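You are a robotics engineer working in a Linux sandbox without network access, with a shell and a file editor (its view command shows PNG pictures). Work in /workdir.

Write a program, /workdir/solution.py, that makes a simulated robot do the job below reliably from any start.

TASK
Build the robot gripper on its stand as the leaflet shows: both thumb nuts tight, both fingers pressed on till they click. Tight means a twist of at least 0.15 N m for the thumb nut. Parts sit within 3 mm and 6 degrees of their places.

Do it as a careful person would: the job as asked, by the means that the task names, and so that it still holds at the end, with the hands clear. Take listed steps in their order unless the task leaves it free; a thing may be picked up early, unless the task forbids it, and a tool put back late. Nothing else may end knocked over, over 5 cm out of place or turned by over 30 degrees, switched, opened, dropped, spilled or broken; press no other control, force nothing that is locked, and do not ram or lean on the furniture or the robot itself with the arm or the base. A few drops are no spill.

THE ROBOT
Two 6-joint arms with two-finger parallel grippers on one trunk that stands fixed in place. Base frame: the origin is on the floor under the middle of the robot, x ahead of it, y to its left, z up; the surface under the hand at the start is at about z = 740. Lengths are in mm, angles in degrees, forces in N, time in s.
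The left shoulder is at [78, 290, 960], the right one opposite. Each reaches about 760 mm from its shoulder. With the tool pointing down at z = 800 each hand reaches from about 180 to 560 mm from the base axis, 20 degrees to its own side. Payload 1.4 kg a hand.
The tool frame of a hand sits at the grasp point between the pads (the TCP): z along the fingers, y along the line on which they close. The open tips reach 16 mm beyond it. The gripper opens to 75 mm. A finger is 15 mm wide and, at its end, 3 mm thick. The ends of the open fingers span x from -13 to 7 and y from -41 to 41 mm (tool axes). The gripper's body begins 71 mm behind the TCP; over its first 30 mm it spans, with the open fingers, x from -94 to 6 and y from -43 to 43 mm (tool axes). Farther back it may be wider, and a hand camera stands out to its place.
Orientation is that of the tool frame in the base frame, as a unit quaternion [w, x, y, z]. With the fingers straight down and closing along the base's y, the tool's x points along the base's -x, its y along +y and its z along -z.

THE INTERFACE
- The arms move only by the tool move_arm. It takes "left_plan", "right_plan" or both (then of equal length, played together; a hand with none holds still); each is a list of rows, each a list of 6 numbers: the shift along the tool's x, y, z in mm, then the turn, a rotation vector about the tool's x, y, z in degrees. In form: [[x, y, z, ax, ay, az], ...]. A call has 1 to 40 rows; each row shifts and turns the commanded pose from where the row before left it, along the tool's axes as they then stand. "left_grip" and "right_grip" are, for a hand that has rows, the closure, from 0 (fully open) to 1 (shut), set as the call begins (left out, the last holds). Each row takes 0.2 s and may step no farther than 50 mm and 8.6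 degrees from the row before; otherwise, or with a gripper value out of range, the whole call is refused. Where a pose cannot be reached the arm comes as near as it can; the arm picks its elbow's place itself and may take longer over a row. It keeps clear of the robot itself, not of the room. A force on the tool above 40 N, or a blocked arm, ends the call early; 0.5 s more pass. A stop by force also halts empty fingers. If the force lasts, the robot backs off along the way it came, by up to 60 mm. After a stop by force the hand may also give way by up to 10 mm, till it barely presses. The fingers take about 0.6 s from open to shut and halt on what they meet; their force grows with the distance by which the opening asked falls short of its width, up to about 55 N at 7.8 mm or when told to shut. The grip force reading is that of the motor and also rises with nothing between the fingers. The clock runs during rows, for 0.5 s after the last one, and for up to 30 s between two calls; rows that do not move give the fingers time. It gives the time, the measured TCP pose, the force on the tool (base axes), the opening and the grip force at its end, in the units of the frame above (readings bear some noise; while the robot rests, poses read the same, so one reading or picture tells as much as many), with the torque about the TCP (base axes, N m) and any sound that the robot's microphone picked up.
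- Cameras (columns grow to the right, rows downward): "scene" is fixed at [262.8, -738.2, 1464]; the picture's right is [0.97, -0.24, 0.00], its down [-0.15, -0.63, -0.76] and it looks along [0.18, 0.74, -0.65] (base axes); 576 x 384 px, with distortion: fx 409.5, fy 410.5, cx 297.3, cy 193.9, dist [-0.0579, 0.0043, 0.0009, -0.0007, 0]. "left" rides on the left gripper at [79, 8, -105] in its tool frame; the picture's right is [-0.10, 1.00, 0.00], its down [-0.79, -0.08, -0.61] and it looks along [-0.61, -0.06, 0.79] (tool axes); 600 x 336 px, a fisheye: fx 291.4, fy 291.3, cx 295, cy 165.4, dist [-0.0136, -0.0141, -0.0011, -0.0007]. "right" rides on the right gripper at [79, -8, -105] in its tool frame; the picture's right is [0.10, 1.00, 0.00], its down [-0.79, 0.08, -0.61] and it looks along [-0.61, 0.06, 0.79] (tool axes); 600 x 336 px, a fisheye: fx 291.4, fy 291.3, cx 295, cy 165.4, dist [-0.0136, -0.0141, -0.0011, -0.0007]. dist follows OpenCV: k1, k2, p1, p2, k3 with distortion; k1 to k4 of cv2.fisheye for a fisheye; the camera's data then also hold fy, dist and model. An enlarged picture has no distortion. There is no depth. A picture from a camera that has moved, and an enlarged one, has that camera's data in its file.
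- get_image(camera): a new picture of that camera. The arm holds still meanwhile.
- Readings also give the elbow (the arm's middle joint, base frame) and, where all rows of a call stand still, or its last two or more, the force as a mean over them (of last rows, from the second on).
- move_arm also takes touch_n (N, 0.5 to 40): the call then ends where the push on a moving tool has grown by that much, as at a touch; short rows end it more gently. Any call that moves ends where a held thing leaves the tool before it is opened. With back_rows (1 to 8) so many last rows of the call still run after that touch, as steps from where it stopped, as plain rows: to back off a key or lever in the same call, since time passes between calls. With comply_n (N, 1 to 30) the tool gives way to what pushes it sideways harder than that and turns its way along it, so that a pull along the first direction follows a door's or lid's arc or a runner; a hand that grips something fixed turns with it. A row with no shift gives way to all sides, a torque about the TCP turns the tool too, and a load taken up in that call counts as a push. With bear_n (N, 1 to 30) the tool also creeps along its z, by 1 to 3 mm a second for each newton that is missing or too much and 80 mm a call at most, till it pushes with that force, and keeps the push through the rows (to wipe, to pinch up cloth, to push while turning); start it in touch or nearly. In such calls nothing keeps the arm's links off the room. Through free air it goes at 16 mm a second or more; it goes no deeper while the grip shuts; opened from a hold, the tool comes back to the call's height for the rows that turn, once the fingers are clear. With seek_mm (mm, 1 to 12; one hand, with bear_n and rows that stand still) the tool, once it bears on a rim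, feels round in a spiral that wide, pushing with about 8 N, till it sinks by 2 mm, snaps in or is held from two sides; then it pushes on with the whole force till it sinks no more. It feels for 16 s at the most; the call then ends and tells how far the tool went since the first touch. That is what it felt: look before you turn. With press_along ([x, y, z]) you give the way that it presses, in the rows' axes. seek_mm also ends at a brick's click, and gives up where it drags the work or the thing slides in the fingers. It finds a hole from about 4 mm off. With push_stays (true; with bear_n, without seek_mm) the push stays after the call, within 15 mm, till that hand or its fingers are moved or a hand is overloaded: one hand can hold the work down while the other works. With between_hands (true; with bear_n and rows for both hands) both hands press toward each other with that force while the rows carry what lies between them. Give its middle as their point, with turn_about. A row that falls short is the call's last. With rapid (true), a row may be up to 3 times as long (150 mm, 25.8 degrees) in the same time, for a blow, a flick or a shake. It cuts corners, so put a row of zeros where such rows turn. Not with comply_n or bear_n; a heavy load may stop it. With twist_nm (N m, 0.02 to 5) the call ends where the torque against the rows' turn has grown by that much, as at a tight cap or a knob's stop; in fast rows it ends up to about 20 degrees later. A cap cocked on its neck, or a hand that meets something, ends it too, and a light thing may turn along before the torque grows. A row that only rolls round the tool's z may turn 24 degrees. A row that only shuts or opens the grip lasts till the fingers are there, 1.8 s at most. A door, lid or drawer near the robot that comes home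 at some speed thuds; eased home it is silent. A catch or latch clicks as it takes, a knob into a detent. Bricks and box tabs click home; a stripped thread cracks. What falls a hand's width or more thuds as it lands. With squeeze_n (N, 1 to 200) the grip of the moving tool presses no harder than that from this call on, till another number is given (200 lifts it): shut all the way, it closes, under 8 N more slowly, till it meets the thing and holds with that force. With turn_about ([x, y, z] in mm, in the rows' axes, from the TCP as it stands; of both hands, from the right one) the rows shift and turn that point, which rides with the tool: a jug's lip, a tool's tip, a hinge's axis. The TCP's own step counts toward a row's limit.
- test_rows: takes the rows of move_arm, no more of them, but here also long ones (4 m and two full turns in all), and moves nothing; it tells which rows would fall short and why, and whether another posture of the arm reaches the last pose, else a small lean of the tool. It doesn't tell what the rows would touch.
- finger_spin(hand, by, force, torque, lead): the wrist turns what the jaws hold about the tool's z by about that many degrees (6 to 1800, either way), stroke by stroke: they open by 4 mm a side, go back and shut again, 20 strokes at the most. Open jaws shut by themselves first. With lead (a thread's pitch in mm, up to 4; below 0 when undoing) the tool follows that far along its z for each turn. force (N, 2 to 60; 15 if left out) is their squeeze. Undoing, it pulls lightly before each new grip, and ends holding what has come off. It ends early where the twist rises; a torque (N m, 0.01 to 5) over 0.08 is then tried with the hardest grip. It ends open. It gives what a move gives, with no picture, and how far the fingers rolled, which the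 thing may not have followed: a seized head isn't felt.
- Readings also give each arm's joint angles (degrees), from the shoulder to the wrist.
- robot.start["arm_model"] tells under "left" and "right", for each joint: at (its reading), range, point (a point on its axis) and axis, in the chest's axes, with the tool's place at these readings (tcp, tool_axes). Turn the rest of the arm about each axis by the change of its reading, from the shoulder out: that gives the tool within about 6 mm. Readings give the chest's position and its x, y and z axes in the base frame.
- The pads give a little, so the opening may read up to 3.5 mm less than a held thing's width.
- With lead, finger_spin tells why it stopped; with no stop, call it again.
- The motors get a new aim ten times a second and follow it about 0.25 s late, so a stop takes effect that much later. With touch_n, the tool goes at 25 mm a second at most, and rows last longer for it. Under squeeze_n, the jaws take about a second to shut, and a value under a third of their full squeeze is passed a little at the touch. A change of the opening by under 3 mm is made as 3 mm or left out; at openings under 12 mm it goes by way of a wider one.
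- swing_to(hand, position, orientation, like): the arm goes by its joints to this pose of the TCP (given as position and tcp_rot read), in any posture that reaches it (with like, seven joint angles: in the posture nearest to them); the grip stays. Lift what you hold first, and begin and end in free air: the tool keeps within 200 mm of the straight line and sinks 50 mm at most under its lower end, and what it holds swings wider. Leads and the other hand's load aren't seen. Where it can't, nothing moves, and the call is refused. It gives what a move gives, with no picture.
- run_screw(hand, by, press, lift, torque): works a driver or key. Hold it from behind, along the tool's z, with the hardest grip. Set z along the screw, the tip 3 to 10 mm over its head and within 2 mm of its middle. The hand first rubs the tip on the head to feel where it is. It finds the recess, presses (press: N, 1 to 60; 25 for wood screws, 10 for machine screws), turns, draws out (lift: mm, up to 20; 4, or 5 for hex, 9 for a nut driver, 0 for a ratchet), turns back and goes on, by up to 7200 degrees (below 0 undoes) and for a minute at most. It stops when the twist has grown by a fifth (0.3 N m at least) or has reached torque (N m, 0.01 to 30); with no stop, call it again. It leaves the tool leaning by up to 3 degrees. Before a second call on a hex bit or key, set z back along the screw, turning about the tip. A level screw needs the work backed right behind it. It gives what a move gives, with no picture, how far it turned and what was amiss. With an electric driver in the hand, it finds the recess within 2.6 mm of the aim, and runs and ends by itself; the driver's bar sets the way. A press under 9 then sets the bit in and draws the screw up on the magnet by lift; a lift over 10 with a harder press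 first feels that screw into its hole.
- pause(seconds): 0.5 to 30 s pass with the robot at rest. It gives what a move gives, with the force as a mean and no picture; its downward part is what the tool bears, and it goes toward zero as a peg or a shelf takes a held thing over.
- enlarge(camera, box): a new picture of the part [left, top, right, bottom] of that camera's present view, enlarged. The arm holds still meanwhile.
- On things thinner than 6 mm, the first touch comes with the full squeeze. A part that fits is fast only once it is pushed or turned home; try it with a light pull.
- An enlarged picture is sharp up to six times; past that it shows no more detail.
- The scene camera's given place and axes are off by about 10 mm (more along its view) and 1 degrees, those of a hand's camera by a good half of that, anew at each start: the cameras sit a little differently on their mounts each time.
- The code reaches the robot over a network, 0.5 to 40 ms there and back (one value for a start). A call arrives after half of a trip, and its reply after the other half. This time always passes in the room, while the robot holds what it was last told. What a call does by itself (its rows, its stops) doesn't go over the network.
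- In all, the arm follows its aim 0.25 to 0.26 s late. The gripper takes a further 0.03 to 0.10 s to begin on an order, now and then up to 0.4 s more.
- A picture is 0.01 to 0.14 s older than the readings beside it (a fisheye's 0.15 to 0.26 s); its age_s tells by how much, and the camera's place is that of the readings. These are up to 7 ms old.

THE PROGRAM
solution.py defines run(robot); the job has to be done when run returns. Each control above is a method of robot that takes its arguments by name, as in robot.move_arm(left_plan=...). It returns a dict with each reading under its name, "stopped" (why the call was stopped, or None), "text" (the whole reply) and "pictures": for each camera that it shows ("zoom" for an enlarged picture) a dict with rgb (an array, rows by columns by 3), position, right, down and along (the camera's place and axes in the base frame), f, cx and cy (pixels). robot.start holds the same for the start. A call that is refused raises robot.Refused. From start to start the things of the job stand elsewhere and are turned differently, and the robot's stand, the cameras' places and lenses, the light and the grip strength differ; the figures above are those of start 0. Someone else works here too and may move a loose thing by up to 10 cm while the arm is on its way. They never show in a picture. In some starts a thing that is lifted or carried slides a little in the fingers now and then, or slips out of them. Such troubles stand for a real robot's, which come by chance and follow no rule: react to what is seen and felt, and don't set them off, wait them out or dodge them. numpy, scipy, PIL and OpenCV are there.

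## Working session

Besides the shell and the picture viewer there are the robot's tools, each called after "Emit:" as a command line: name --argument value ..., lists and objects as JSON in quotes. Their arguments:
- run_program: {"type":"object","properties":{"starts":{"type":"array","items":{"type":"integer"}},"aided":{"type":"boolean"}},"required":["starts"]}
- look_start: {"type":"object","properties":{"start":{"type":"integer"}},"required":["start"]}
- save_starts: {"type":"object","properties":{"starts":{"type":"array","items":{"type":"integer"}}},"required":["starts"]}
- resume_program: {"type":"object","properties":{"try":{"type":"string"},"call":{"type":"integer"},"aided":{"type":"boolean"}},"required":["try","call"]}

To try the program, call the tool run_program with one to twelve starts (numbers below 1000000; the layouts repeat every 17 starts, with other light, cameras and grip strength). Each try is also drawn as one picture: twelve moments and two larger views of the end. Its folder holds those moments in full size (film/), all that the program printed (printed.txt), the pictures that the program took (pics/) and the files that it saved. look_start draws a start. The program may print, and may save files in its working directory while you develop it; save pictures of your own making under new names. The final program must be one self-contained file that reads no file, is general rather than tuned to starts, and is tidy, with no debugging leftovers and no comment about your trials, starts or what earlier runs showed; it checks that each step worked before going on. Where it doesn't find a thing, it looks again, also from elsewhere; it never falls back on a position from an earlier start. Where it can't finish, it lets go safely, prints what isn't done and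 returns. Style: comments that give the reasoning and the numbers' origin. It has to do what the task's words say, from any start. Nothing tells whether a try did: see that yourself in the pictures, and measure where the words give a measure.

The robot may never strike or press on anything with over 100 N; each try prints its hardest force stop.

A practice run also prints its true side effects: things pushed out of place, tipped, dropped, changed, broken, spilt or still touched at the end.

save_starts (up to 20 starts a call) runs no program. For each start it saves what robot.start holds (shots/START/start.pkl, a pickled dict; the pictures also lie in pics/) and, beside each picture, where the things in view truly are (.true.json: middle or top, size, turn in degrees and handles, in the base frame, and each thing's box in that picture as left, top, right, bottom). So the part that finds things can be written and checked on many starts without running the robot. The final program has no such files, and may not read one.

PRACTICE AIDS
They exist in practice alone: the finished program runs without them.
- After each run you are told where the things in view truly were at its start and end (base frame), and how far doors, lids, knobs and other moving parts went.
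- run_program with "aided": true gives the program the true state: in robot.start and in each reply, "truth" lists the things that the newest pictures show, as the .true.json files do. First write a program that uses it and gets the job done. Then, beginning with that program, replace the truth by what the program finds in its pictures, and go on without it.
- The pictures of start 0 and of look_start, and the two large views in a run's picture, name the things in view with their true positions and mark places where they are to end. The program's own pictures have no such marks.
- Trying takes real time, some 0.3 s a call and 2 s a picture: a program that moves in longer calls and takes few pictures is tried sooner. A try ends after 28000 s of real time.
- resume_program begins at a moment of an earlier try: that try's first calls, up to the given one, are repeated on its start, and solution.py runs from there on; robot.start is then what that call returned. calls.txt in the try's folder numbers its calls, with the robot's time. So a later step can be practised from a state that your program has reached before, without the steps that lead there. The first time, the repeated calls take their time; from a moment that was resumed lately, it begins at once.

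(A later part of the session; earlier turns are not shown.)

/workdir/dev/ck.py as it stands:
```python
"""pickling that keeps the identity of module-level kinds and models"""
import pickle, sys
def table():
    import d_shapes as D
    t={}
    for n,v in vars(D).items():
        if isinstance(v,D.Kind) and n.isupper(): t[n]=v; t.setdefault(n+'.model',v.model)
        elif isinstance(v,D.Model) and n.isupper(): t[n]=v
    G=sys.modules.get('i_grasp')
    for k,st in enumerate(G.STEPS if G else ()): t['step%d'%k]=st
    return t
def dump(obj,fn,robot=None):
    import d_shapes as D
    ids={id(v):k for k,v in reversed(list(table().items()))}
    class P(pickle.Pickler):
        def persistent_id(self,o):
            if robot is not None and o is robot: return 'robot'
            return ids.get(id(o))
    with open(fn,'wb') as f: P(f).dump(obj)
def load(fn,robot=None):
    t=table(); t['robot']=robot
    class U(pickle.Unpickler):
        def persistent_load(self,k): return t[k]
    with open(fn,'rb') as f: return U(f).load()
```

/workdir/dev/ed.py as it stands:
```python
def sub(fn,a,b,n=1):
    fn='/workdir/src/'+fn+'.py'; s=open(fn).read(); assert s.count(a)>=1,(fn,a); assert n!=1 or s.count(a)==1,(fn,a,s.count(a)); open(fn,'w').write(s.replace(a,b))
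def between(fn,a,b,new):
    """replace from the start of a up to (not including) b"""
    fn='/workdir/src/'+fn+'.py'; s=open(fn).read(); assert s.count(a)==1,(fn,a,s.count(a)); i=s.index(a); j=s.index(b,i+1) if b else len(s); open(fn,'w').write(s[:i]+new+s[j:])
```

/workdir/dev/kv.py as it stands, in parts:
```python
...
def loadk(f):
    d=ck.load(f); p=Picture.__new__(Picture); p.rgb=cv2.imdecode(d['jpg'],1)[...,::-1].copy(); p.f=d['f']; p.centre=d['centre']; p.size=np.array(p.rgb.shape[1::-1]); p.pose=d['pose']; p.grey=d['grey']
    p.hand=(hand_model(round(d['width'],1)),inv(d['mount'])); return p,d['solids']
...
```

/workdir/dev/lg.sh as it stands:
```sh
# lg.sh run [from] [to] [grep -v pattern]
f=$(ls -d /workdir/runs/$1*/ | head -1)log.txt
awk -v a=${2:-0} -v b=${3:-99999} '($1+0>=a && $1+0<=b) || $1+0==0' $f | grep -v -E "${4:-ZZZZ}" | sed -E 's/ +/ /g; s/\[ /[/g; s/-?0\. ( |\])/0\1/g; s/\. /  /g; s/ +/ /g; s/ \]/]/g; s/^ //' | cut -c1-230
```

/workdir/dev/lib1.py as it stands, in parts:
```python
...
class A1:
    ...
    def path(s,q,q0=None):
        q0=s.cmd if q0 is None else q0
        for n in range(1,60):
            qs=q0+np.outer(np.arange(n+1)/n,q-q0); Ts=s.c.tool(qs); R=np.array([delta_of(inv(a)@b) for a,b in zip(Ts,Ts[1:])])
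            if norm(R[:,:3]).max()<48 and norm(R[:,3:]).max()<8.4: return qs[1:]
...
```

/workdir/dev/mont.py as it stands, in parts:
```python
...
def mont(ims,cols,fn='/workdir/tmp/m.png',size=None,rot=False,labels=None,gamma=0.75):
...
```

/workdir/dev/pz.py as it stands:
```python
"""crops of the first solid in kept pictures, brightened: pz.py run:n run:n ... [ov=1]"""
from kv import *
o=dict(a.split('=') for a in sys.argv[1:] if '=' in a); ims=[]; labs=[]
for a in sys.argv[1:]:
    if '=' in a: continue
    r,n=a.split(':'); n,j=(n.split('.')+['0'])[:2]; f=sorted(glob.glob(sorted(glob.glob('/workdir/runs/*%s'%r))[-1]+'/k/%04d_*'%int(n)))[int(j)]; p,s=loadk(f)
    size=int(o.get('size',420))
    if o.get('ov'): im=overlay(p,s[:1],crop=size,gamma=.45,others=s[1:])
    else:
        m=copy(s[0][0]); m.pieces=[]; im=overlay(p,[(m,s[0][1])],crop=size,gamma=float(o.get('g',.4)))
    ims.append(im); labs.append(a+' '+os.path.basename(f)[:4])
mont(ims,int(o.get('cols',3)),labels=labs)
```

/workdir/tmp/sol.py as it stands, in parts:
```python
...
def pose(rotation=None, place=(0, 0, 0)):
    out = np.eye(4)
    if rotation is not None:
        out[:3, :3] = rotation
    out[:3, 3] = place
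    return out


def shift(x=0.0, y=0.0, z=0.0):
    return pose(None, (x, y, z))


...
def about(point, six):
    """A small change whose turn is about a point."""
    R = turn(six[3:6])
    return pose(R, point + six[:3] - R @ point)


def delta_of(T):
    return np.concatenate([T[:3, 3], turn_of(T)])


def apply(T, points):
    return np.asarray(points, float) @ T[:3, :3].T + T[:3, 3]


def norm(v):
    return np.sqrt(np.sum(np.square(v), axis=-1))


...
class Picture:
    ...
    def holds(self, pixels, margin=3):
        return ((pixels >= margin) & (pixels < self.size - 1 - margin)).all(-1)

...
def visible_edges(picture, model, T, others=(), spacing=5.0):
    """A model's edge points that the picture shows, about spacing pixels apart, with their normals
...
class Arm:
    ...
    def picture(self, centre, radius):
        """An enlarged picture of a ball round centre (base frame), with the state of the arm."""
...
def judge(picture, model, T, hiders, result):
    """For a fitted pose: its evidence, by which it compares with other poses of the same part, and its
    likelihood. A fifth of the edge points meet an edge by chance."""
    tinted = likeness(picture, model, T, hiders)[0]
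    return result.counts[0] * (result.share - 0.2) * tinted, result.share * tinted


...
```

View /workdir/tmp/m.png

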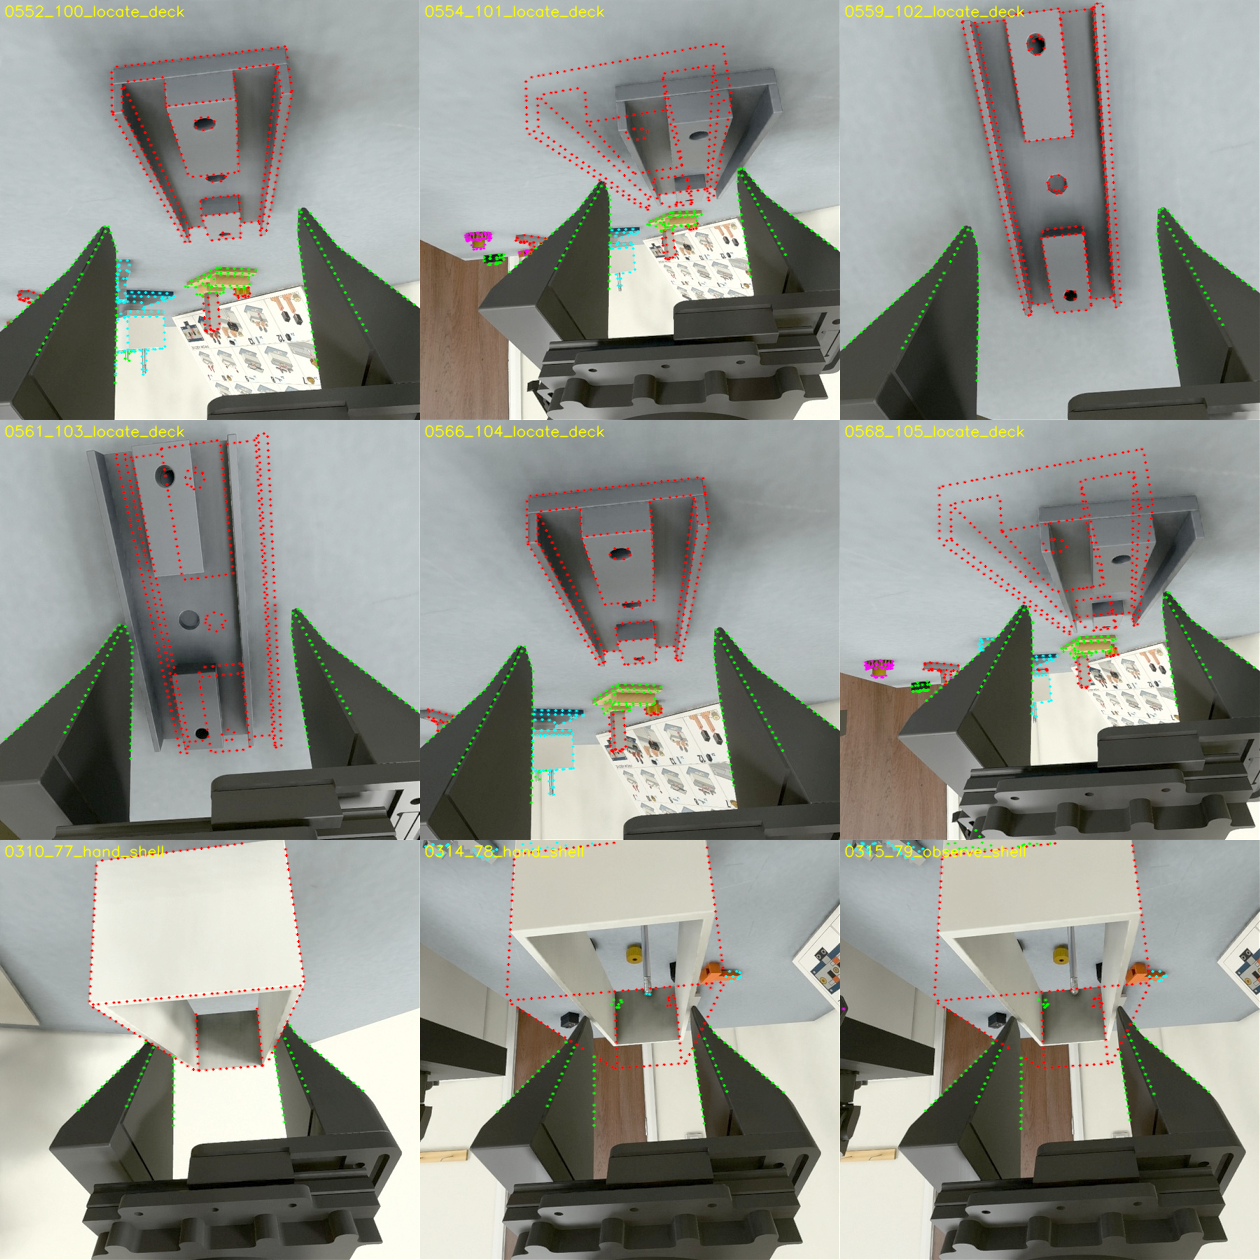

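```bash
cd /workdir; tail -n +120 src/b_fit.py; cat src/c_chain.py; sed -n 1,110p src/a_geom.py
```

```text
    def __init__(self, values, covariance, counts, shares):
        self.values, self.covariance, self.counts, self.shares = values, covariance, counts, shares
        self.spread = np.sqrt(np.diag(covariance))
        self.share = float(np.dot(counts, shares) / max(1, sum(counts)))


def fit(terms, places, spread, reaches=(14, 7, 3), spacing=5.0):
    """Fit parameters so that model edges fall on picture edges.

    terms: (picture, model, what may hide it) each; places(values) gives each term's pose in its
    camera. spread: how far each parameter is expected to lie from zero. Each edge point is drawn to
    all picture edges within its reach by a weight that narrows step by step, so that a wrong
    neighbour does not hold it."""
    spread = np.asarray(spread, float)
    values, prior = np.zeros(len(spread)), np.diag(spread ** -2.0)
    edges, moved = None, 0.0
    for reach in reaches:
        now = places(values)
        if edges is None or moved > 5:
            edges, moved = [visible_edges(*term[:2], T, term[2], spacing) for term, T in zip(terms, now)], 0.0
        counts = [len(points) for points, _ in edges]
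        if not any(counts):
            return Fit(values, np.diag(spread ** 2), counts, [0.0] * len(terms))
        nudged = np.array([places(values + 1e-3 * e) for e in np.eye(len(values))])
        rows, marks = [], []
        for k, ((picture, _, _), (points, normals)) in enumerate(zip(terms, edges)):
            if len(points):
                pixels = picture.pixels(apply(now[k], points))
                others = picture.pixels(np.swapaxes(nudged[:, k, :3, :3] @ points.T + nudged[:, k, :3, 3:], 1, 2))
                rows.append(((others - pixels) * normals).sum(-1).T / 1e-3)
                marks.append(edge_marks(picture, pixels, normals, reach))
        rows, (offsets, beliefs) = np.vstack(rows), (np.vstack(v) for v in zip(*marks))
        step = np.zeros(len(values))
        for width in np.repeat(np.geomspace(reach / 2, max(0.7, reach / 6), 4), 3):
            weight = beliefs * np.exp(-0.5 * ((offsets - (rows @ step)[:, None]) / width) ** 2)
            total = weight.sum(1)
            aim = (weight * offsets).sum(1) / np.maximum(total, 1e-9)
            # Neighbouring points err alike, so each counts as a tenth of a measurement.
            trust = 0.1 * total / (total + 0.15) / width ** 2
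            information = rows.T @ (rows * trust[:, None]) + prior
            step = np.linalg.solve(information, rows.T @ (trust * aim) - prior @ values)
        values, moved = values + step, moved + np.abs(rows @ step).max()
    on_edge = np.minimum(1.5 * (beliefs * np.exp(-0.5 * ((offsets - (rows @ step)[:, None]) / 1.2) ** 2)).max(1), 1)
    shares = [float(s.mean()) if len(s) else 0.0 for s in np.split(on_edge, np.cumsum(counts)[:-1])]
    return Fit(values, np.linalg.inv(information), counts, shares)


def shift_scores(picture, solids, reach, others, coarse):
    """Slide the edges of (model, pose in the camera) pairs over the picture, by up to reach pixels in
    steps of coarse. Gives the edge points, and a map of how many of them meet an edge at each shift."""
    edges = [visible_edges(picture, model, T, [s for s in (*solids, *others) if s[1] is not T], 7.0) for model, T in solids]
    points = np.vstack([apply(T, points) for (points, _), (_, T) in zip(edges, solids)])
    normals = np.vstack([normals for _, normals in edges])
    maps = direction_maps(picture, coarse)
    r = int(reach / coarse) + 1
    padded = np.pad(maps, ((0, 0), (r, r), (r, r)))
    cells = np.minimum((picture.pixels(points) / coarse).astype(int), np.array(maps.shape[:0:-1]) - 1)
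    bins = np.round(np.arctan2(normals[:, 1], normals[:, 0]) / np.pi * len(maps)).astype(int) % len(maps)
    total = np.zeros((2 * r + 1, 2 * r + 1), np.float32)
    for (u, v), b in zip(cells, bins):
        total += padded[b, v:v + 2 * r + 1, u:u + 2 * r + 1]
    return points, total


def best_shift(picture, solids, reach, others=(), coarse=3):
    """The turn about the camera that brings some solids to their best match, and that match from 0 to 1."""
    points, total = shift_scores(picture, solids, reach, others, coarse)
    if len(points) < 8:
        return np.eye(4), 0.0
    cell = np.array(np.unravel_index(total.argmax(), total.shape)[::-1]) - len(total) // 2
    middle = points.mean(0)
    a, b = unit(middle), unit(picture.rays(picture.pixels(middle) + coarse * cell))
    return pose(turn(np.degrees(np.cross(a, b)))), float(total.max() / len(points))


def best_place(views, solids, reach, coarse=4):
    """The shift in space, up to reach mm each way, at which some solids (base frame) match best in all
    views, and that match. views: (picture, what may hide the solids in it) each."""
    steps = np.linspace(-reach, reach, 37)
    grid = np.stack(np.meshgrid(steps, steps, steps), -1).reshape(len(steps), -1, 3)
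    score = -0.03 * norm(grid) / reach
    for picture, others in views:
        back = inv(picture.pose)
        far = norm(apply(back, solids[0][1][:3, 3]))
        points, total = shift_scores(picture, [(m, back @ W) for m, W in solids], 1.5 * reach * picture.f / far, others, coarse)
        if len(points):
            cells = (picture.pixels(points.mean(0) + grid @ picture.pose[:3, :3]) - picture.pixels(points.mean(0))) / coarse
            score += sample(total, cells + len(total) // 2) / (len(points) + 30) / len(views)
    return grid.reshape(-1, 3)[score.argmax()], float(score.max())


def direction_maps(picture, coarse, count=12):
    """For each of count directions, a shrunk map of where the picture has edges that face that way."""
    cache = picture.__dict__.setdefault("_maps", {})
    if coarse not in cache:
        dx, dy = picture.slopes
        xx, yy, xy = (cv2.blur((a * b).sum(-1), (3, 3)) for a, b in ((dx, dx), (dy, dy), (dx, dy)))
        strength = np.maximum(np.sqrt(np.hypot(xx - yy, 2 * xy)) - 2.0, 0)
        strength /= strength + 3.0
        angle = np.arctan2(2 * xy, xx - yy) / 2
        maps = []
        for k in range(count):
            one = strength * np.maximum(np.cos(2 * (angle - k * np.pi / count)), 0) ** 6
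            one = cv2.dilate(one, np.ones((coarse, coarse), np.uint8))[coarse // 2::coarse, coarse // 2::coarse]
            maps.append(cv2.GaussianBlur(one, (0, 0), 0.6))
        cache[coarse] = np.array(maps)
    return cache[coarse]
from b_fit import *
from copy import copy


# ----------------------------------------------------------------------------------------------
# The arm's kinematics. Joint angles are six numbers in degrees; arrays of them are taken as well.
# ----------------------------------------------------------------------------------------------

JOINTS = [0, 1, 3, 4, 5, 6]  # of the seven angles in a reading, the third belongs to no joint


def spin(axis, degrees):
    """Rotation matrices about the x, y or z axis (0, 1, 2) for an array of angles."""
    a = np.radians(degrees)
    out = np.zeros(np.shape(a) + (3, 3))
    i, j = (axis + 1) % 3, (axis + 2) % 3
    out[..., axis, axis] = 1
    out[..., i, i] = out[..., j, j] = np.cos(a)
    out[..., j, i] = np.sin(a)
    out[..., i, j] = -out[..., j, i]
    return out


def poses(rotations, places):
    out = np.zeros(np.broadcast_shapes(rotations.shape[:-2], np.shape(places)[:-1]) + (4, 4))
    out[..., :3, :3], out[..., :3, 3], out[..., 3, 3] = rotations, places, 1
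    return out


class Chain:
    """An upright swivel, three parallel hinges, and two wrist axes that meet in a point. The
    lengths are taken from the robot's own arm model."""

    def __init__(self, model, chest):
        point, axis = np.array(model["point"], float)[JOINTS] + chest, np.array(model["axis"], float)[JOINTS]
        at = np.array(model["at"], float)[JOINTS]
        self.limits = np.array(model["range"], float)[JOINTS]
        self.sign = np.sign(axis[0, 2])  # the left arm mirrors the right one
        self.foot = np.r_[point[0, :2], point[1, 2]]
        self.shoulder = norm(point[1] - self.foot)
        self.upper, self.fore = norm(point[2] - point[1]), norm(point[3] - point[2])
        self.crank = at[1] + at[2] - np.degrees(np.arccos((point[3, 2] - point[2, 2]) / self.fore))
        wrist = point[4] + axis[4] * (axis[4] @ (point[5] - point[4]))
        self.neck = norm(wrist - point[3])
        self.hand = np.array(model["tool_axes"], float) @ (np.array(model["tcp"]) + chest - wrist)
        self.tilt = np.eye(3)

    def moved(self, T):
        chain = copy(self)
        chain.foot, chain.tilt = apply(T, self.foot), T[:3, :3] @ self.tilt
        return chain

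    def as_built(self, offset, tilt):
        """The same arm with its foot shifted and tilted, and with the lengths that pictures bear out."""
        chain = self.moved(about(self.foot, np.r_[offset, tilt, 0]))
        chain.upper, chain.fore, chain.neck = self.upper - 0.3, self.fore - 0.44, self.neck + 0.14
        chain.hand = self.hand + [-0.6, 0.2, -2.2]
        return chain

    def links(self, q):
        """Places of shoulder, elbow, wrist hinge and wrist point, and the rotations after joints 1, 4, 5, 6."""
        q = np.asarray(q, float)
        swivel = self.tilt @ spin(2, self.sign * q[..., 0])
        pitches = np.cumsum(q[..., 1:4], -1) - [0, self.crank, 0]
        places = [self.foot + self.shoulder * swivel[..., 0]]
        for k, length in enumerate((self.upper, self.fore, self.neck)):
            a = np.radians(pitches[..., k, None])
            places.append(places[-1] + length * (np.sin(a) * swivel[..., 0] + np.cos(a) * swivel[..., 2]))
        pitched = swivel @ spin(1, pitches[..., 2])
        nodded = pitched @ spin(0, self.sign * (q[..., 4] - 90))
        return places, (swivel, pitched, nodded, nodded @ spin(2, self.sign * q[..., 5]))

    def tool(self, q):
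        places, turns = self.links(q)
        return poses(turns[3], places[3] + turns[3] @ self.hand)

    def jacobian(self, q, point=None):
        """Shift (mm) of the TCP or another point and turn (degrees), in base axes, for each degree of each joint."""
        places, turns = self.links(q)
        axes = np.array([self.sign * turns[0][:, 2]] + [turns[0][:, 1]] * 3
                        + [self.sign * turns[1][:, 0], self.sign * turns[2][:, 2]])
        point = places[3] + turns[3] @ self.hand if point is None else point
        arms = point - np.array([self.foot] + places + places[3:])
        return np.vstack([np.radians(np.cross(axes, arms)).T, axes.T])

    def joints(self, T):
        """Joint angles, elbow up, for tool poses; NaN where the arm is too short."""
        R = self.tilt.T @ T[..., :3, :3]
        wrist = (T[..., :3, 3] - self.foot) @ self.tilt - R @ self.hand
        azimuth = np.degrees(np.arctan2(wrist[..., 1], wrist[..., 0]))
        R = spin(2, -azimuth) @ R
        nod = -np.degrees(np.arcsin(np.clip(R[..., 1, 2], -1, 1)))
        pitch = np.degrees(np.arctan2(R[..., 0, 2], R[..., 2, 2])) % 360
        roll = np.degrees(np.arctan2(R[..., 1, 0], R[..., 1, 1]))
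        r = norm(wrist[..., :2]) - self.shoulder - self.neck * np.sin(np.radians(pitch))
        z = wrist[..., 2] - self.neck * np.cos(np.radians(pitch))
        cos = (r * r + z * z - self.upper ** 2 - self.fore ** 2) / (2 * self.upper * self.fore)
        bend = np.arccos(np.where(np.abs(cos) <= 1, cos, np.nan))
        rise = np.degrees(np.arctan2(r, z) - np.arctan2(self.fore * np.sin(bend), self.upper + self.fore * cos))
        elbow = np.degrees(bend) + self.crank
        return np.stack([self.sign * azimuth, rise, elbow, pitch - rise - elbow,
                         90 + self.sign * nod, self.sign * roll], -1)

    def margin(self, q):
        """Degrees to the nearest joint limit, or to a stretched elbow; far below zero out of reach."""
        low = np.maximum(self.limits[:, 0], [-np.inf, -np.inf, self.crank + 15, -np.inf, -np.inf, -np.inf])
        return np.nan_to_num(np.minimum(q - low, self.limits[:, 1] - q).min(-1), nan=-999.0)
import cv2
import numpy as np
from functools import cached_property
from itertools import product
from scipy.spatial import ConvexHull
from scipy.spatial.transform import Rotation

cv2.setNumThreads(1)
from devlog import LOG, KEEP, DATA, S  # dev


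# ----------------------------------------------------------------------------------------------
# Poses: 4 x 4 matrices, in mm. Small changes are six numbers: a shift (mm) and a turn (degrees).
# ----------------------------------------------------------------------------------------------

def turn(vector):
    """Rotation matrix of a rotation vector in degrees."""
    return cv2.Rodrigues(np.radians(np.asarray(vector, float)))[0]


def turn_of(matrix):
    """Rotation vector in degrees of a rotation matrix."""
    m = matrix
    v = np.array([m[2, 1] - m[1, 2], m[0, 2] - m[2, 0], m[1, 0] - m[0, 1]]) / 2
    sin, cos = np.sqrt(v @ v), (m[0, 0] + m[1, 1] + m[2, 2] - 1) / 2
    if cos < -0.9:
        return Rotation.from_matrix(m[:3, :3]).as_rotvec(degrees=True)
    return np.degrees(v * (np.arctan2(sin, cos) / sin if sin > 1e-9 else 1.0))


def rot_x(degrees):
    return turn([degrees, 0, 0])


def rot_y(degrees):
    return turn([0, degrees, 0])


def rot_z(degrees):
    return turn([0, 0, degrees])


def pose(rotation=None, place=(0, 0, 0)):
    out = np.eye(4)
    if rotation is not None:
        out[:3, :3] = rotation
    out[:3, 3] = place
    return out


def shift(x=0.0, y=0.0, z=0.0):
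    return pose(None, (x, y, z))


def inv(T):
    return pose(T[:3, :3].T, -T[:3, :3].T @ T[:3, 3])


def delta(six):
    return pose(turn(six[3:6]), six[:3])


def about(point, six):
    """A small change whose turn is about a point."""
    R = turn(six[3:6])
    return pose(R, point + six[:3] - R @ point)


def delta_of(T):
    return np.concatenate([T[:3, 3], turn_of(T)])


def apply(T, points):
    return np.asarray(points, float) @ T[:3, :3].T + T[:3, 3]


def norm(v):
    return np.sqrt(np.sum(np.square(v), axis=-1))


def unit(v):
    return v / np.maximum(norm(v), 1e-12)[..., None]


def wrap(degrees, period=360.0):
    return (degrees + period / 2) % period - period / 2


def heading(T):
    """Direction of a frame's x axis in the ground plane, in degrees."""
    return np.degrees(np.arctan2(T[1, 0], T[0, 0]))


def lean(T):
    """Angle of a frame's z axis from the upright, in degrees."""
    return np.degrees(np.arccos(np.clip(T[2, 2], -1, 1)))


# ----------------------------------------------------------------------------------------------
# Solid models: unions of convex pieces, less convex holes.
# ----------------------------------------------------------------------------------------------

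EDGE_STEP = 0.7  # mm between the points that stand for an edge


class Hull:
    """A convex piece given by its corners."""

    def __init__(self, corners, tint=None, drawn=True, smooth=False):
        self.corners, self.tint, self.drawn, self.smooth = np.array(corners, float), tint, drawn, smooth
```

```bash
cd /workdir/dev; python - <<'E'
from ed import *
sub('a_geom','''def inv(T):
    return pose(T[:3, :3].T, -T[:3, :3].T @ T[:3, 3])
''','''inv = np.linalg.inv  # not the transpose, with which rounding errors would grow from fit to fit
''')
sub('b_fit','''def direction_maps(''','''def best_slide(picture, model, T, slides, others, coarse=6):
    """Of some shifts in the camera's frame, the one at which most of a model's edge points meet an edge,
    and how many do beyond chance. Unlike a shift of the picture, this holds for a big thing close by."""
    points, normals = visible_edges(picture, model, T, others, 9.0)
    maps = direction_maps(picture, coarse)
    pixels = picture.pixels(apply(T, points) + slides[:, None])
    u, v = np.moveaxis(np.clip(pixels / coarse, 0, np.array(maps.shape[:0:-1]) - 1).astype(int), -1, 0)
    scores = ((maps[direction_bins(normals, len(maps)), v, u] - 0.15) * picture.holds(pixels)).sum(1)
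    return slides[scores.argmax()], float(scores.max())


def direction_bins(normals, count):
    return np.round(np.arctan2(normals[:, 1], normals[:, 0]) / np.pi * count).astype(int) % count


def direction_maps(''')
sub('b_fit','''    bins = np.round(np.arctan2(normals[:, 1], normals[:, 0]) / np.pi * len(maps)).astype(int) % len(maps)
    total = np.zeros((2 * r + 1, 2 * r + 1), np.float32)
    for (u, v), b in zip(cells, bins):''','''    total = np.zeros((2 * r + 1, 2 * r + 1), np.float32)
    for (u, v), b in zip(cells, direction_bins(normals, len(maps))):''')
E
cat wutest2.py; cat > slidetest.py <<'E'
from kv import *
import time
def search(p,model,G,hiders,eye):
    grid=np.array([(x,0,z) for x in np.arange(-21,22,1.5) for z in np.arange(-12,25,1.5)])
    slid=[]
    for swing in range(-48,49,4):
        guess=about(PINCH,[0,0,0,0,swing,0])@G
        s,score=best_slide(p,model,eye@guess,grid@eye[:3,:3].T,hiders)
        slid.append((score,shift(*s@eye[:3,:3])@guess))
    out=[]
    for sc,guess in sorted(slid,key=lambda s:-s[0])[:4]:
        result=fit([(p,model,hiders)],lambda v:[eye@about(PINCH,v)@guess],[1.3,0.8,1.3,2,4,2])
        fitted=about(PINCH,result.values)@guess
        ev,lk=judge(p,model,eye@fitted,hiders,result)
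        out.append((ev,lk,sc,delta_of(shift(*-PINCH)@fitted@inv(G)@shift(*PINCH)),fitted))
    return out
if __name__=='__main__':
  for a in sys.argv[1:]:
    r,n=a.split(':'); f=sorted(glob.glob(sorted(glob.glob('/workdir/runs/*%s'%r))[-1]+'/k/%04d_*'%int(n)))[0]; p,s=loadk(f)
    eye=p.hand[1]; G=inv(eye)@s[0][1]; t=time.time()
    for o in search(p,s[0][0],G,s[1:],eye): print(a,fmt(o[:4]))
    print(time.time()-t, 'gravity in tool',(p.pose@eye)[2,:3]*-1)
E
python slidetest.py 115:314 115:310
```

```text
from kv import *
from j_work import *
import re,j_work
from types import SimpleNamespace as NS
num=lambda s:np.array([float(x) for x in re.findall(r'-?\d+\.?\d*(?:e-?\d+)?',s)])
rng=np.random.default_rng(0); out={}
for f in sorted(glob.glob('/workdir/runs/%s*/k/*hand*'%sys.argv[1])):
    n=int(os.path.basename(f)[:4]); lg=open(f.split('/k/')[0]+'/log.txt').read()
    v=num(re.search(r'\n *%d +[\d.]+ +in hand (.*)'%n,lg).group(1))
    if not re.search(r'\n *%d +[\d.]+ +shut'%(n-2),lg) and n not in (981,400): continue
    p,s=loadk(f); model,T=s[0]; hid=s[1:]; kind=next(k for k in KINDS if k.model is model); eye=p.hand[1]
    G=inv(about(PINCH,v[1:7]))@inv(eye)@T; row=[]; ref=G
    sw=rng.choice([-1,1])*rng.uniform(5,30); sl=rng.uniform(-4,4,2)
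    for G0 in (G,about(PINCH,[sl[0],0,sl[1],0,sw,0])@G):
        arm=NS(held=(Thing(kind,np.eye(4)),G0),picture=lambda *a:p,tool=lambda:np.eye(4),mount=lambda:inv(eye),width=0)
        Handler.weigh_up(NS(check_hold=lambda a:0,hiders=lambda *a:hid),arm)
        d=delta_of(shift(*-PINCH)@arm.held[1]@inv(ref)@shift(*PINCH)); row.append('%.1f/%.0f'%(norm(d[:3]),d[4])); ref=arm.held[1]
    out.setdefault(kind.name,[]).append('%d:'%n+'>'.join(row))
for k,v in out.items(): print(k,'  '.join(v))Traceback (most recent call last):
  File "/workdir/dev/slidetest.py", line 21, in <module>
    for o in search(p,s[0][0],G,s[1:],eye): print(a,fmt(o[:4]))
                                                    ^^^
NameError: name 'fmt' is not defined. Did you mean: 'fit'?
```

```bash
cd /workdir/dev; sed -i 's/^import time$/import time\nfrom devlog import fmt/' slidetest.py; python slidetest.py 115:314 115:310; cd ..; grep -h "in hand" runs/04[24]*/log.txt | python -c "
import sys,re,numpy as np
for l in sys.stdin:
    v=[float(x) for x in re.findall(r'-?\d+\.?\d*(?:e-?\d+)?',l)]
    if v[2]<0.45 or np.linalg.norm(v[3:6])>4.5 or abs(v[7])>10: print(re.sub(' +',' ',l.strip()))
"; grep -c "slipped" runs/04[24]*/log.txt;  grep -c "not where" runs/04[24]*/log.txt
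```

```text
115:314 [154.63 0.85 51.31 [12.39  0.18 14.31  0.21 -1.06 -0.19]]
115:314 [155.24 0.85 42.28 [12.35  0.19 14.22  0.19 -1.13 -0.18]]
115:314 [43.17 0.38 32.69 [ 1.84 -0.04 20.24 -0.83 -7.7  -0.34]]
115:314 [86.72 0.58 31.73 [15.66  0.27 19.38  0.18  4.43 -0.12]]
0.4889993667602539 gravity in tool [0.63 0.01 0.77]
115:310 [202.33 0.87 86.65 [ 0.01 -0.01  0.06  0.01  0.03 -0.  ]]
115:310 [201.64 0.87 67.19 [ 0.03 -0.02  0.12  0.03  0.07 -0.01]]
115:310 [69.85 0.44 45.24 [ 3.1  -0.18  2.62  0.15  7.36 -0.33]]
115:310 [202.27 0.86 43.64 [-0.02 -0.01 -0.01 -0.   -0.02  0.01]]
0.36264801025390625 gravity in tool [0.64 0.   0.76]
498 694.0 in hand 0.31 [-0.64 0.04 0.41 0.14 0.35 -0.02] 20.80
502 702.8 in hand 0.30 [-0.4 0.15 0.51 0.42 0.89 -0.02] 20.80
690 997.8 in hand 0.45 [ 5.62 0.05 6.93 1.25 -46.66 1.24] 14.90
704 1019.1 in hand 0.47 [ 5.09 0.57 8.8 -0.26 -49.14 0.4 ] 21.70
727 1062.7 in hand 0.41 [-0.63 0.53 0.11 -0.07 0.58 -0.19] 21.70
787 1135.3 in hand 0.43 [ 0.69 -0.02 -0.05 0.22 2.97 0.02] 14.60
853 1212.6 in hand 0.44 [-0.19 -0.01 0.29 -0.03 -0.07 0.03] 23.60
92 161.0 in hand 0.44 [ 0.02 0.14 -0.39 -0.42 -0.17 -0. ] 29.20
299 395.8 in hand 0.41 [ 0. -0.05 -0.03 0.02 -0.03 -0.03] 56.00
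369 466.6 in hand 0.36 [-7.87 0.24 -3.54 -1.39 45.76 -1.75] 7.50
371 473.8 in hand 0.36 [ 0.36 0.12 0.69 -0.79 0.69 0.41] 7.50
387 492.2 in hand 0.37 [-0.43 0.24 0.93 -3.32 1.75 0.88] 7.50
391 502.7 in hand 0.34 [-0.48 0.01 0.71 -0.07 -0.04 -0.15] 7.50
432 543.4 in hand 0.32 [ -8.66 0.26 1.64 -2.16 -35.44 1.09] 7.50
434 551.2 in hand 0.39 [ 7.36 0.13 8.01 0.13 -41.48 0.54] 7.50
618 765.7 in hand 0.33 [ 0.27 0.04 -0.13 -0.32 -0.16 -0.06] 21.00
622 779.4 in hand 0.23 [ 0. -0.01 -0.01 -0.05 -0.03 -0. ] 21.00
730 947.5 in hand 0.28 [-0.58 0.01 -0.56 0.03 0.16 0.01] 20.80
734 955.8 in hand 0.28 [ 0.12 0.01 -0.21 0.21 -0.13 0. ] 20.80
952 1287.6 in hand 0.44 [-0.1 0.62 0.24 -1.57 0.1 -1.1 ] 21.50
981 1318.9 in hand 0.40 [-0.82 -0.62 3.76 -0.02 31.63 -0.68] 21.50
1056 1412.1 in hand 0.45 [ -0.14 0.41 8.32 -1.1 -51.74 -0.31] 14.80
400 496.4 in hand 0.22 [-10.27 -0.09 -13.12 0.71 48.88 1.54] 55.60
574 784.5 in hand 0.29 [-0.63 -0.13 0.58 0.14 -0.54 0.02] 20.70
578 794.6 in hand 0.36 [ 0.19 -0.01 0.78 -0.57 1.72 -0. ] 20.70
772 1082.9 in hand 0.44 [-0.01 0.05 0.14 0.17 -0.54 0.1 ] 21.60
853 1181.1 in hand 0.44 [ 0.56 -0.52 1.78 1.3 -1.79 4.07] 13.20
433 525.7 in hand 0.36 [-0.07 -0.19 -0.08 0.76 -0.07 3.07] 12.00
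176 313.2 in hand 0.44 [-0.78 0.15 -0.8 0.02 -0.52 0.01] 29.50
181 323.0 in hand 0.42 [-0.38 0. 0.48 0.09 -0.4 -0.05] 29.50
400 550.3 in hand 0.39 [ 0.02 -0.05 -0.09 -0.13 0.09 0.07] 55.80
643 817.6 in hand 0.40 [-0.57 0.2 0.43 -0.48 0.05 0.1 ] 20.50
647 828.0 in hand 0.42 [-0.13 -0.05 0.22 0.01 0.42 0.05] 20.50
314 430.4 in hand 0.31 [ 1.62 -0.27 0.13 -0.1 0.47 0.36] 54.90
1071 1386.3 in hand 0.82 [ 3.43 0.02 2.93 -0.42 -0.69 -0.17] 15.20
1211 1548.9 in hand 0.66 [-3.02 0.6 3.52 -0.04 -2.88 -0.95] 14.90
1279 1641.5 in hand 0.83 [ -0.46 -0.55 1.73 0.35 -16.72 -0.06] 21.70
1530 1902.4 in hand 0.62 [ 2.23 0.58 0.14 -0.13 13.7 0. ] 14.60
604 825.1 in hand 0.34 [-0.05 0.18 0.7 0.2 1.03 -0.03] 20.60
609 835.7 in hand 0.36 [ 0.16 -0.02 -0.05 0.36 -1.07 -0.01] 20.60
709 914.5 in hand 0.31 [-0.62 0.18 0.85 -0.62 1.59 0.03] 20.50
runs/042_start103/log.txt:0
runs/042_start106/log.txt:0
runs/042_start107/log.txt:0
runs/042_start110/log.txt:1
runs/044_start102/log.txt:0
runs/044_start109/log.txt:0
runs/044_start113/log.txt:0
runs/044_start115/log.txt:0
runs/044_start117/log.txt:0
runs/042_start103/log.txt:2
runs/042_start106/log.txt:3
runs/042_start107/log.txt:1
runs/042_start110/log.txt:0
runs/044_start102/log.txt:0
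runs/044_start109/log.txt:1
runs/044_start113/log.txt:1
runs/044_start115/log.txt:3
runs/044_start117/log.txt:2
```

```bash
cd /workdir; sh dev/lg.sh 044_start113 630 660 'nudge|gate|observe|guesses|resought|stroke|watcher|checkpoint|TEXT .stop|dip to|sink to' | head -12;  python dev/kv.py 044_start113 635-641 814-820 940 945 947-949 cols=4 size=400
```

```text
632 798.8 SEATED cover [0.41 -0.06 0.24 0.19 -0.21 0.47] 0.80
632 798.8 plan thumb nut@[361, -68, 748]/0.66 0.74 [[l [361 -68.] 22 10 0.69] [l seat 22 10 0.05]]
636 809.9 locate 0 [57] 0.46 [2.65 0.02 0.46 0 -0.01 -0.04]
638 812.0 locate 0 [53] 0.43 [-0.97 -0.63 -0.48 -0 0.19 0.06]
638 812.0 at grip [-1.21 -1.83 0.14 0.12 0.01 0.17]
640 813.2 locate 0 [51] 0.42 [0.17 -0.41 1.05 -0.08 0.14 0.01]
640 813.2 at grip [0.32 -0.22 -0.97 -0.34 0.67 0.17]
641 815.9 shut 20.50 22.00 30.50
643 817.6 in hand 0.40 [-0.57 0.2 0.43 -0.48 0.05 0.1] 20.50
643 817.6 plan thumb nut@[363, -69, 748]/0.66 0.06 [[l seat 22 11 0.06]]
647 828.0 in hand 0.42 [-0.13 -0.05 0.22 0.01 0.42 0.05] 20.50
File "/workdir/dev/devrun.py", line 33, in run
9
```

View /workdir/tmp/m.png

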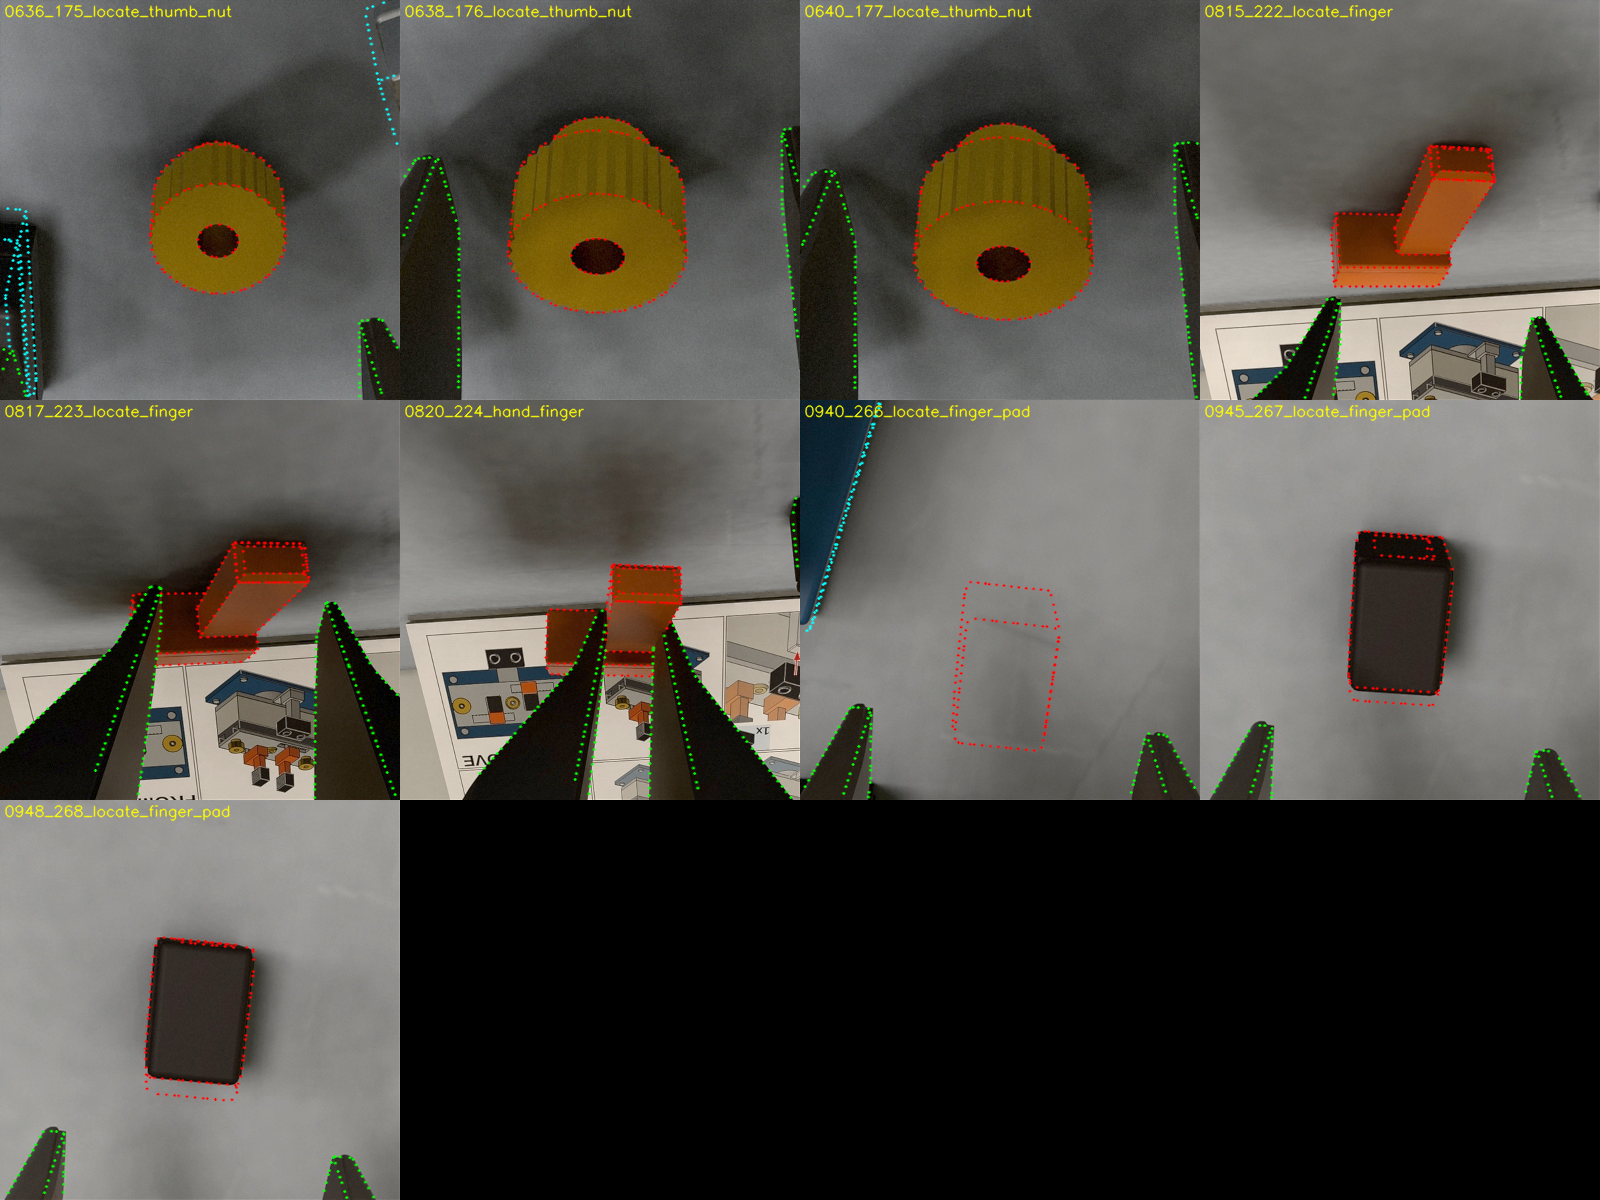

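```bash
cd /workdir; cat > dev/seen.py <<'E'
"""crops round a base-frame point in all kept pictures that hold it: seen.py run x y z from to [r=]"""
from kv import *
o=dict(a.split('=') for a in sys.argv[2:] if '=' in a); run=glob.glob('/workdir/runs/'+sys.argv[1]+'*')[0]
P=np.array([float(v) for v in sys.argv[2:5]]); lo,hi=int(sys.argv[5]),int(sys.argv[6]); ims=[];labs=[]
for f in sorted(glob.glob(run+'/k/*.pkl')):
    n=int(os.path.basename(f)[:4])
    if lo<=n<=hi:
        p,s=loadk(f); c=apply(inv(p.pose),P)
        if c[2]>30 and p.holds(p.pixels(c),15):
            r=p.f*float(o.get('r',45))/c[2]; u,v=p.pixels(c); k=100/r
            im=cv2.warpAffine(p.rgb,np.array([[k,0,100-k*u],[0,k,100-k*v]]),(200,200)); im=(255*(im/255)**.6).astype(np.uint8); cv2.circle(im,(100,100),2,(255,0,0))
            ims.append(im); labs.append(str(n))
k=max(1,len(ims)//32+1); mont(ims[::k],8,labels=labs[::k]); print(len(ims))
E
python dev/seen.py 044_start113 540 -103 753 660 941; grep -n "" runs/044_start113/calls.txt | sed -n 936,941p | cut -c1-200
```

```text
14
936:936 1283.7 s enlarge
937:937 1289.5 s move_arm
938:938 1293.5 s move_arm
939:939 1294.2 s swing_to
940:940 1294.2 s enlarge
941:941 1297.5 s move_arm
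```

View /workdir/tmp/m.png

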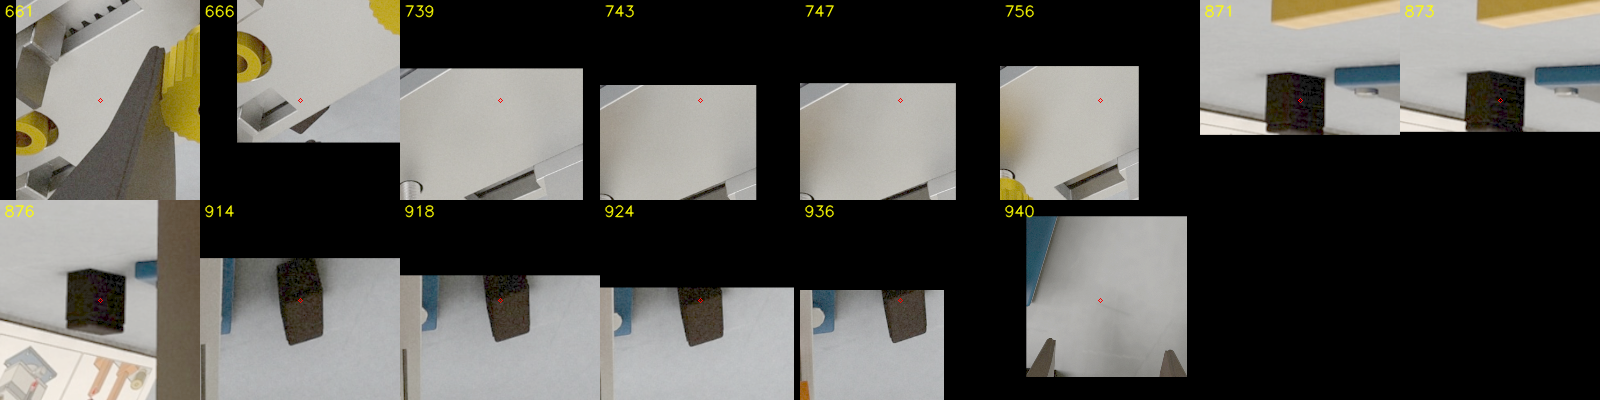

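```bash
cd /workdir; ls runs/044_start113/k | awk -F_ '$1>=945 && $1<=1030' | tr '\n' ' '; python dev/pz.py 113:945 113:948 113:953 113:958 113:961 113:961.1 113:975 113:975.1 cols=4 size=380 g=.35
```

```text
0945_267_locate_finger_pad.pkl 0948_268_locate_finger_pad.pkl 0950_269_locate_finger_pad.pkl 0953_270_hand_finger_pad.pkl 0958_271_hand_finger_pad.pkl 0959_272_observe_finger_pad.pkl 0963_273_observe_finger_pad.pkl 0963_274_observe_finger_pad.pkl 0971_275_observe_finger_pad.pkl 0971_276_observe_finger_pad.pkl 0975_277_observe_finger_pad.pkl 0975_278_observe_finger_pad.pkl 0978_279_observe_finger_pad.pkl 0978_280_observe_finger_pad.pkl 0985_281_observe_finger_pad.pkl 0985_282_observe_finger_pad.pkl 0994_283_observe_finger_pad.pkl 0994_284_observe_finger_pad.pkl 0999_285_observe_finger_pad.pkl 0999_286_observe_finger_pad.pkl 1002_287_observe_finger_pad.pkl 1002_288_observe_finger_pad.pkl 1002_289_observe_finger_pad.pkl 1002_290_observe_finger_pad.pkl 1005_291_observe_finger_pad.pkl 1005_292_observe_finger_pad.pkl 1008_293_observe_finger_pad.pkl 1008_294_observe_finger_pad.pkl 1015_295_observe_finger_pad.pkl 1015_296_observe_finger_pad.pkl 1019_297_observe_finger_pad.pkl 1019_298_observe_finger_pad.pkl 1024_299_observe_finger_pad.pkl 1024_300_observe_finger_pad.pkl 1029_301_observe_finger_pad.pkl 1029_302_observe_finger_pad.pkl Traceback (most recent call last):
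  File "/workdir/dev/pz.py", line 6, in <module>
    r,n=a.split(':'); n,j=(n.split('.')+['0'])[:2]; f=sorted(glob.glob(sorted(glob.glob('/workdir/runs/*%s'%r))[-1]+'/k/%04d_*'%int(n)))[int(j)]; p,s=loadk(f)
                                                      ~~~~~~~~~~~~~~~~~~~~~~~~~~~~~~~~~~~~~~~~~~~~~~~~~~~~~~~~~~~~~~~~~~~~~~~~~~~~~~~~~~^^^^^^^^
IndexError: list index out of range
```

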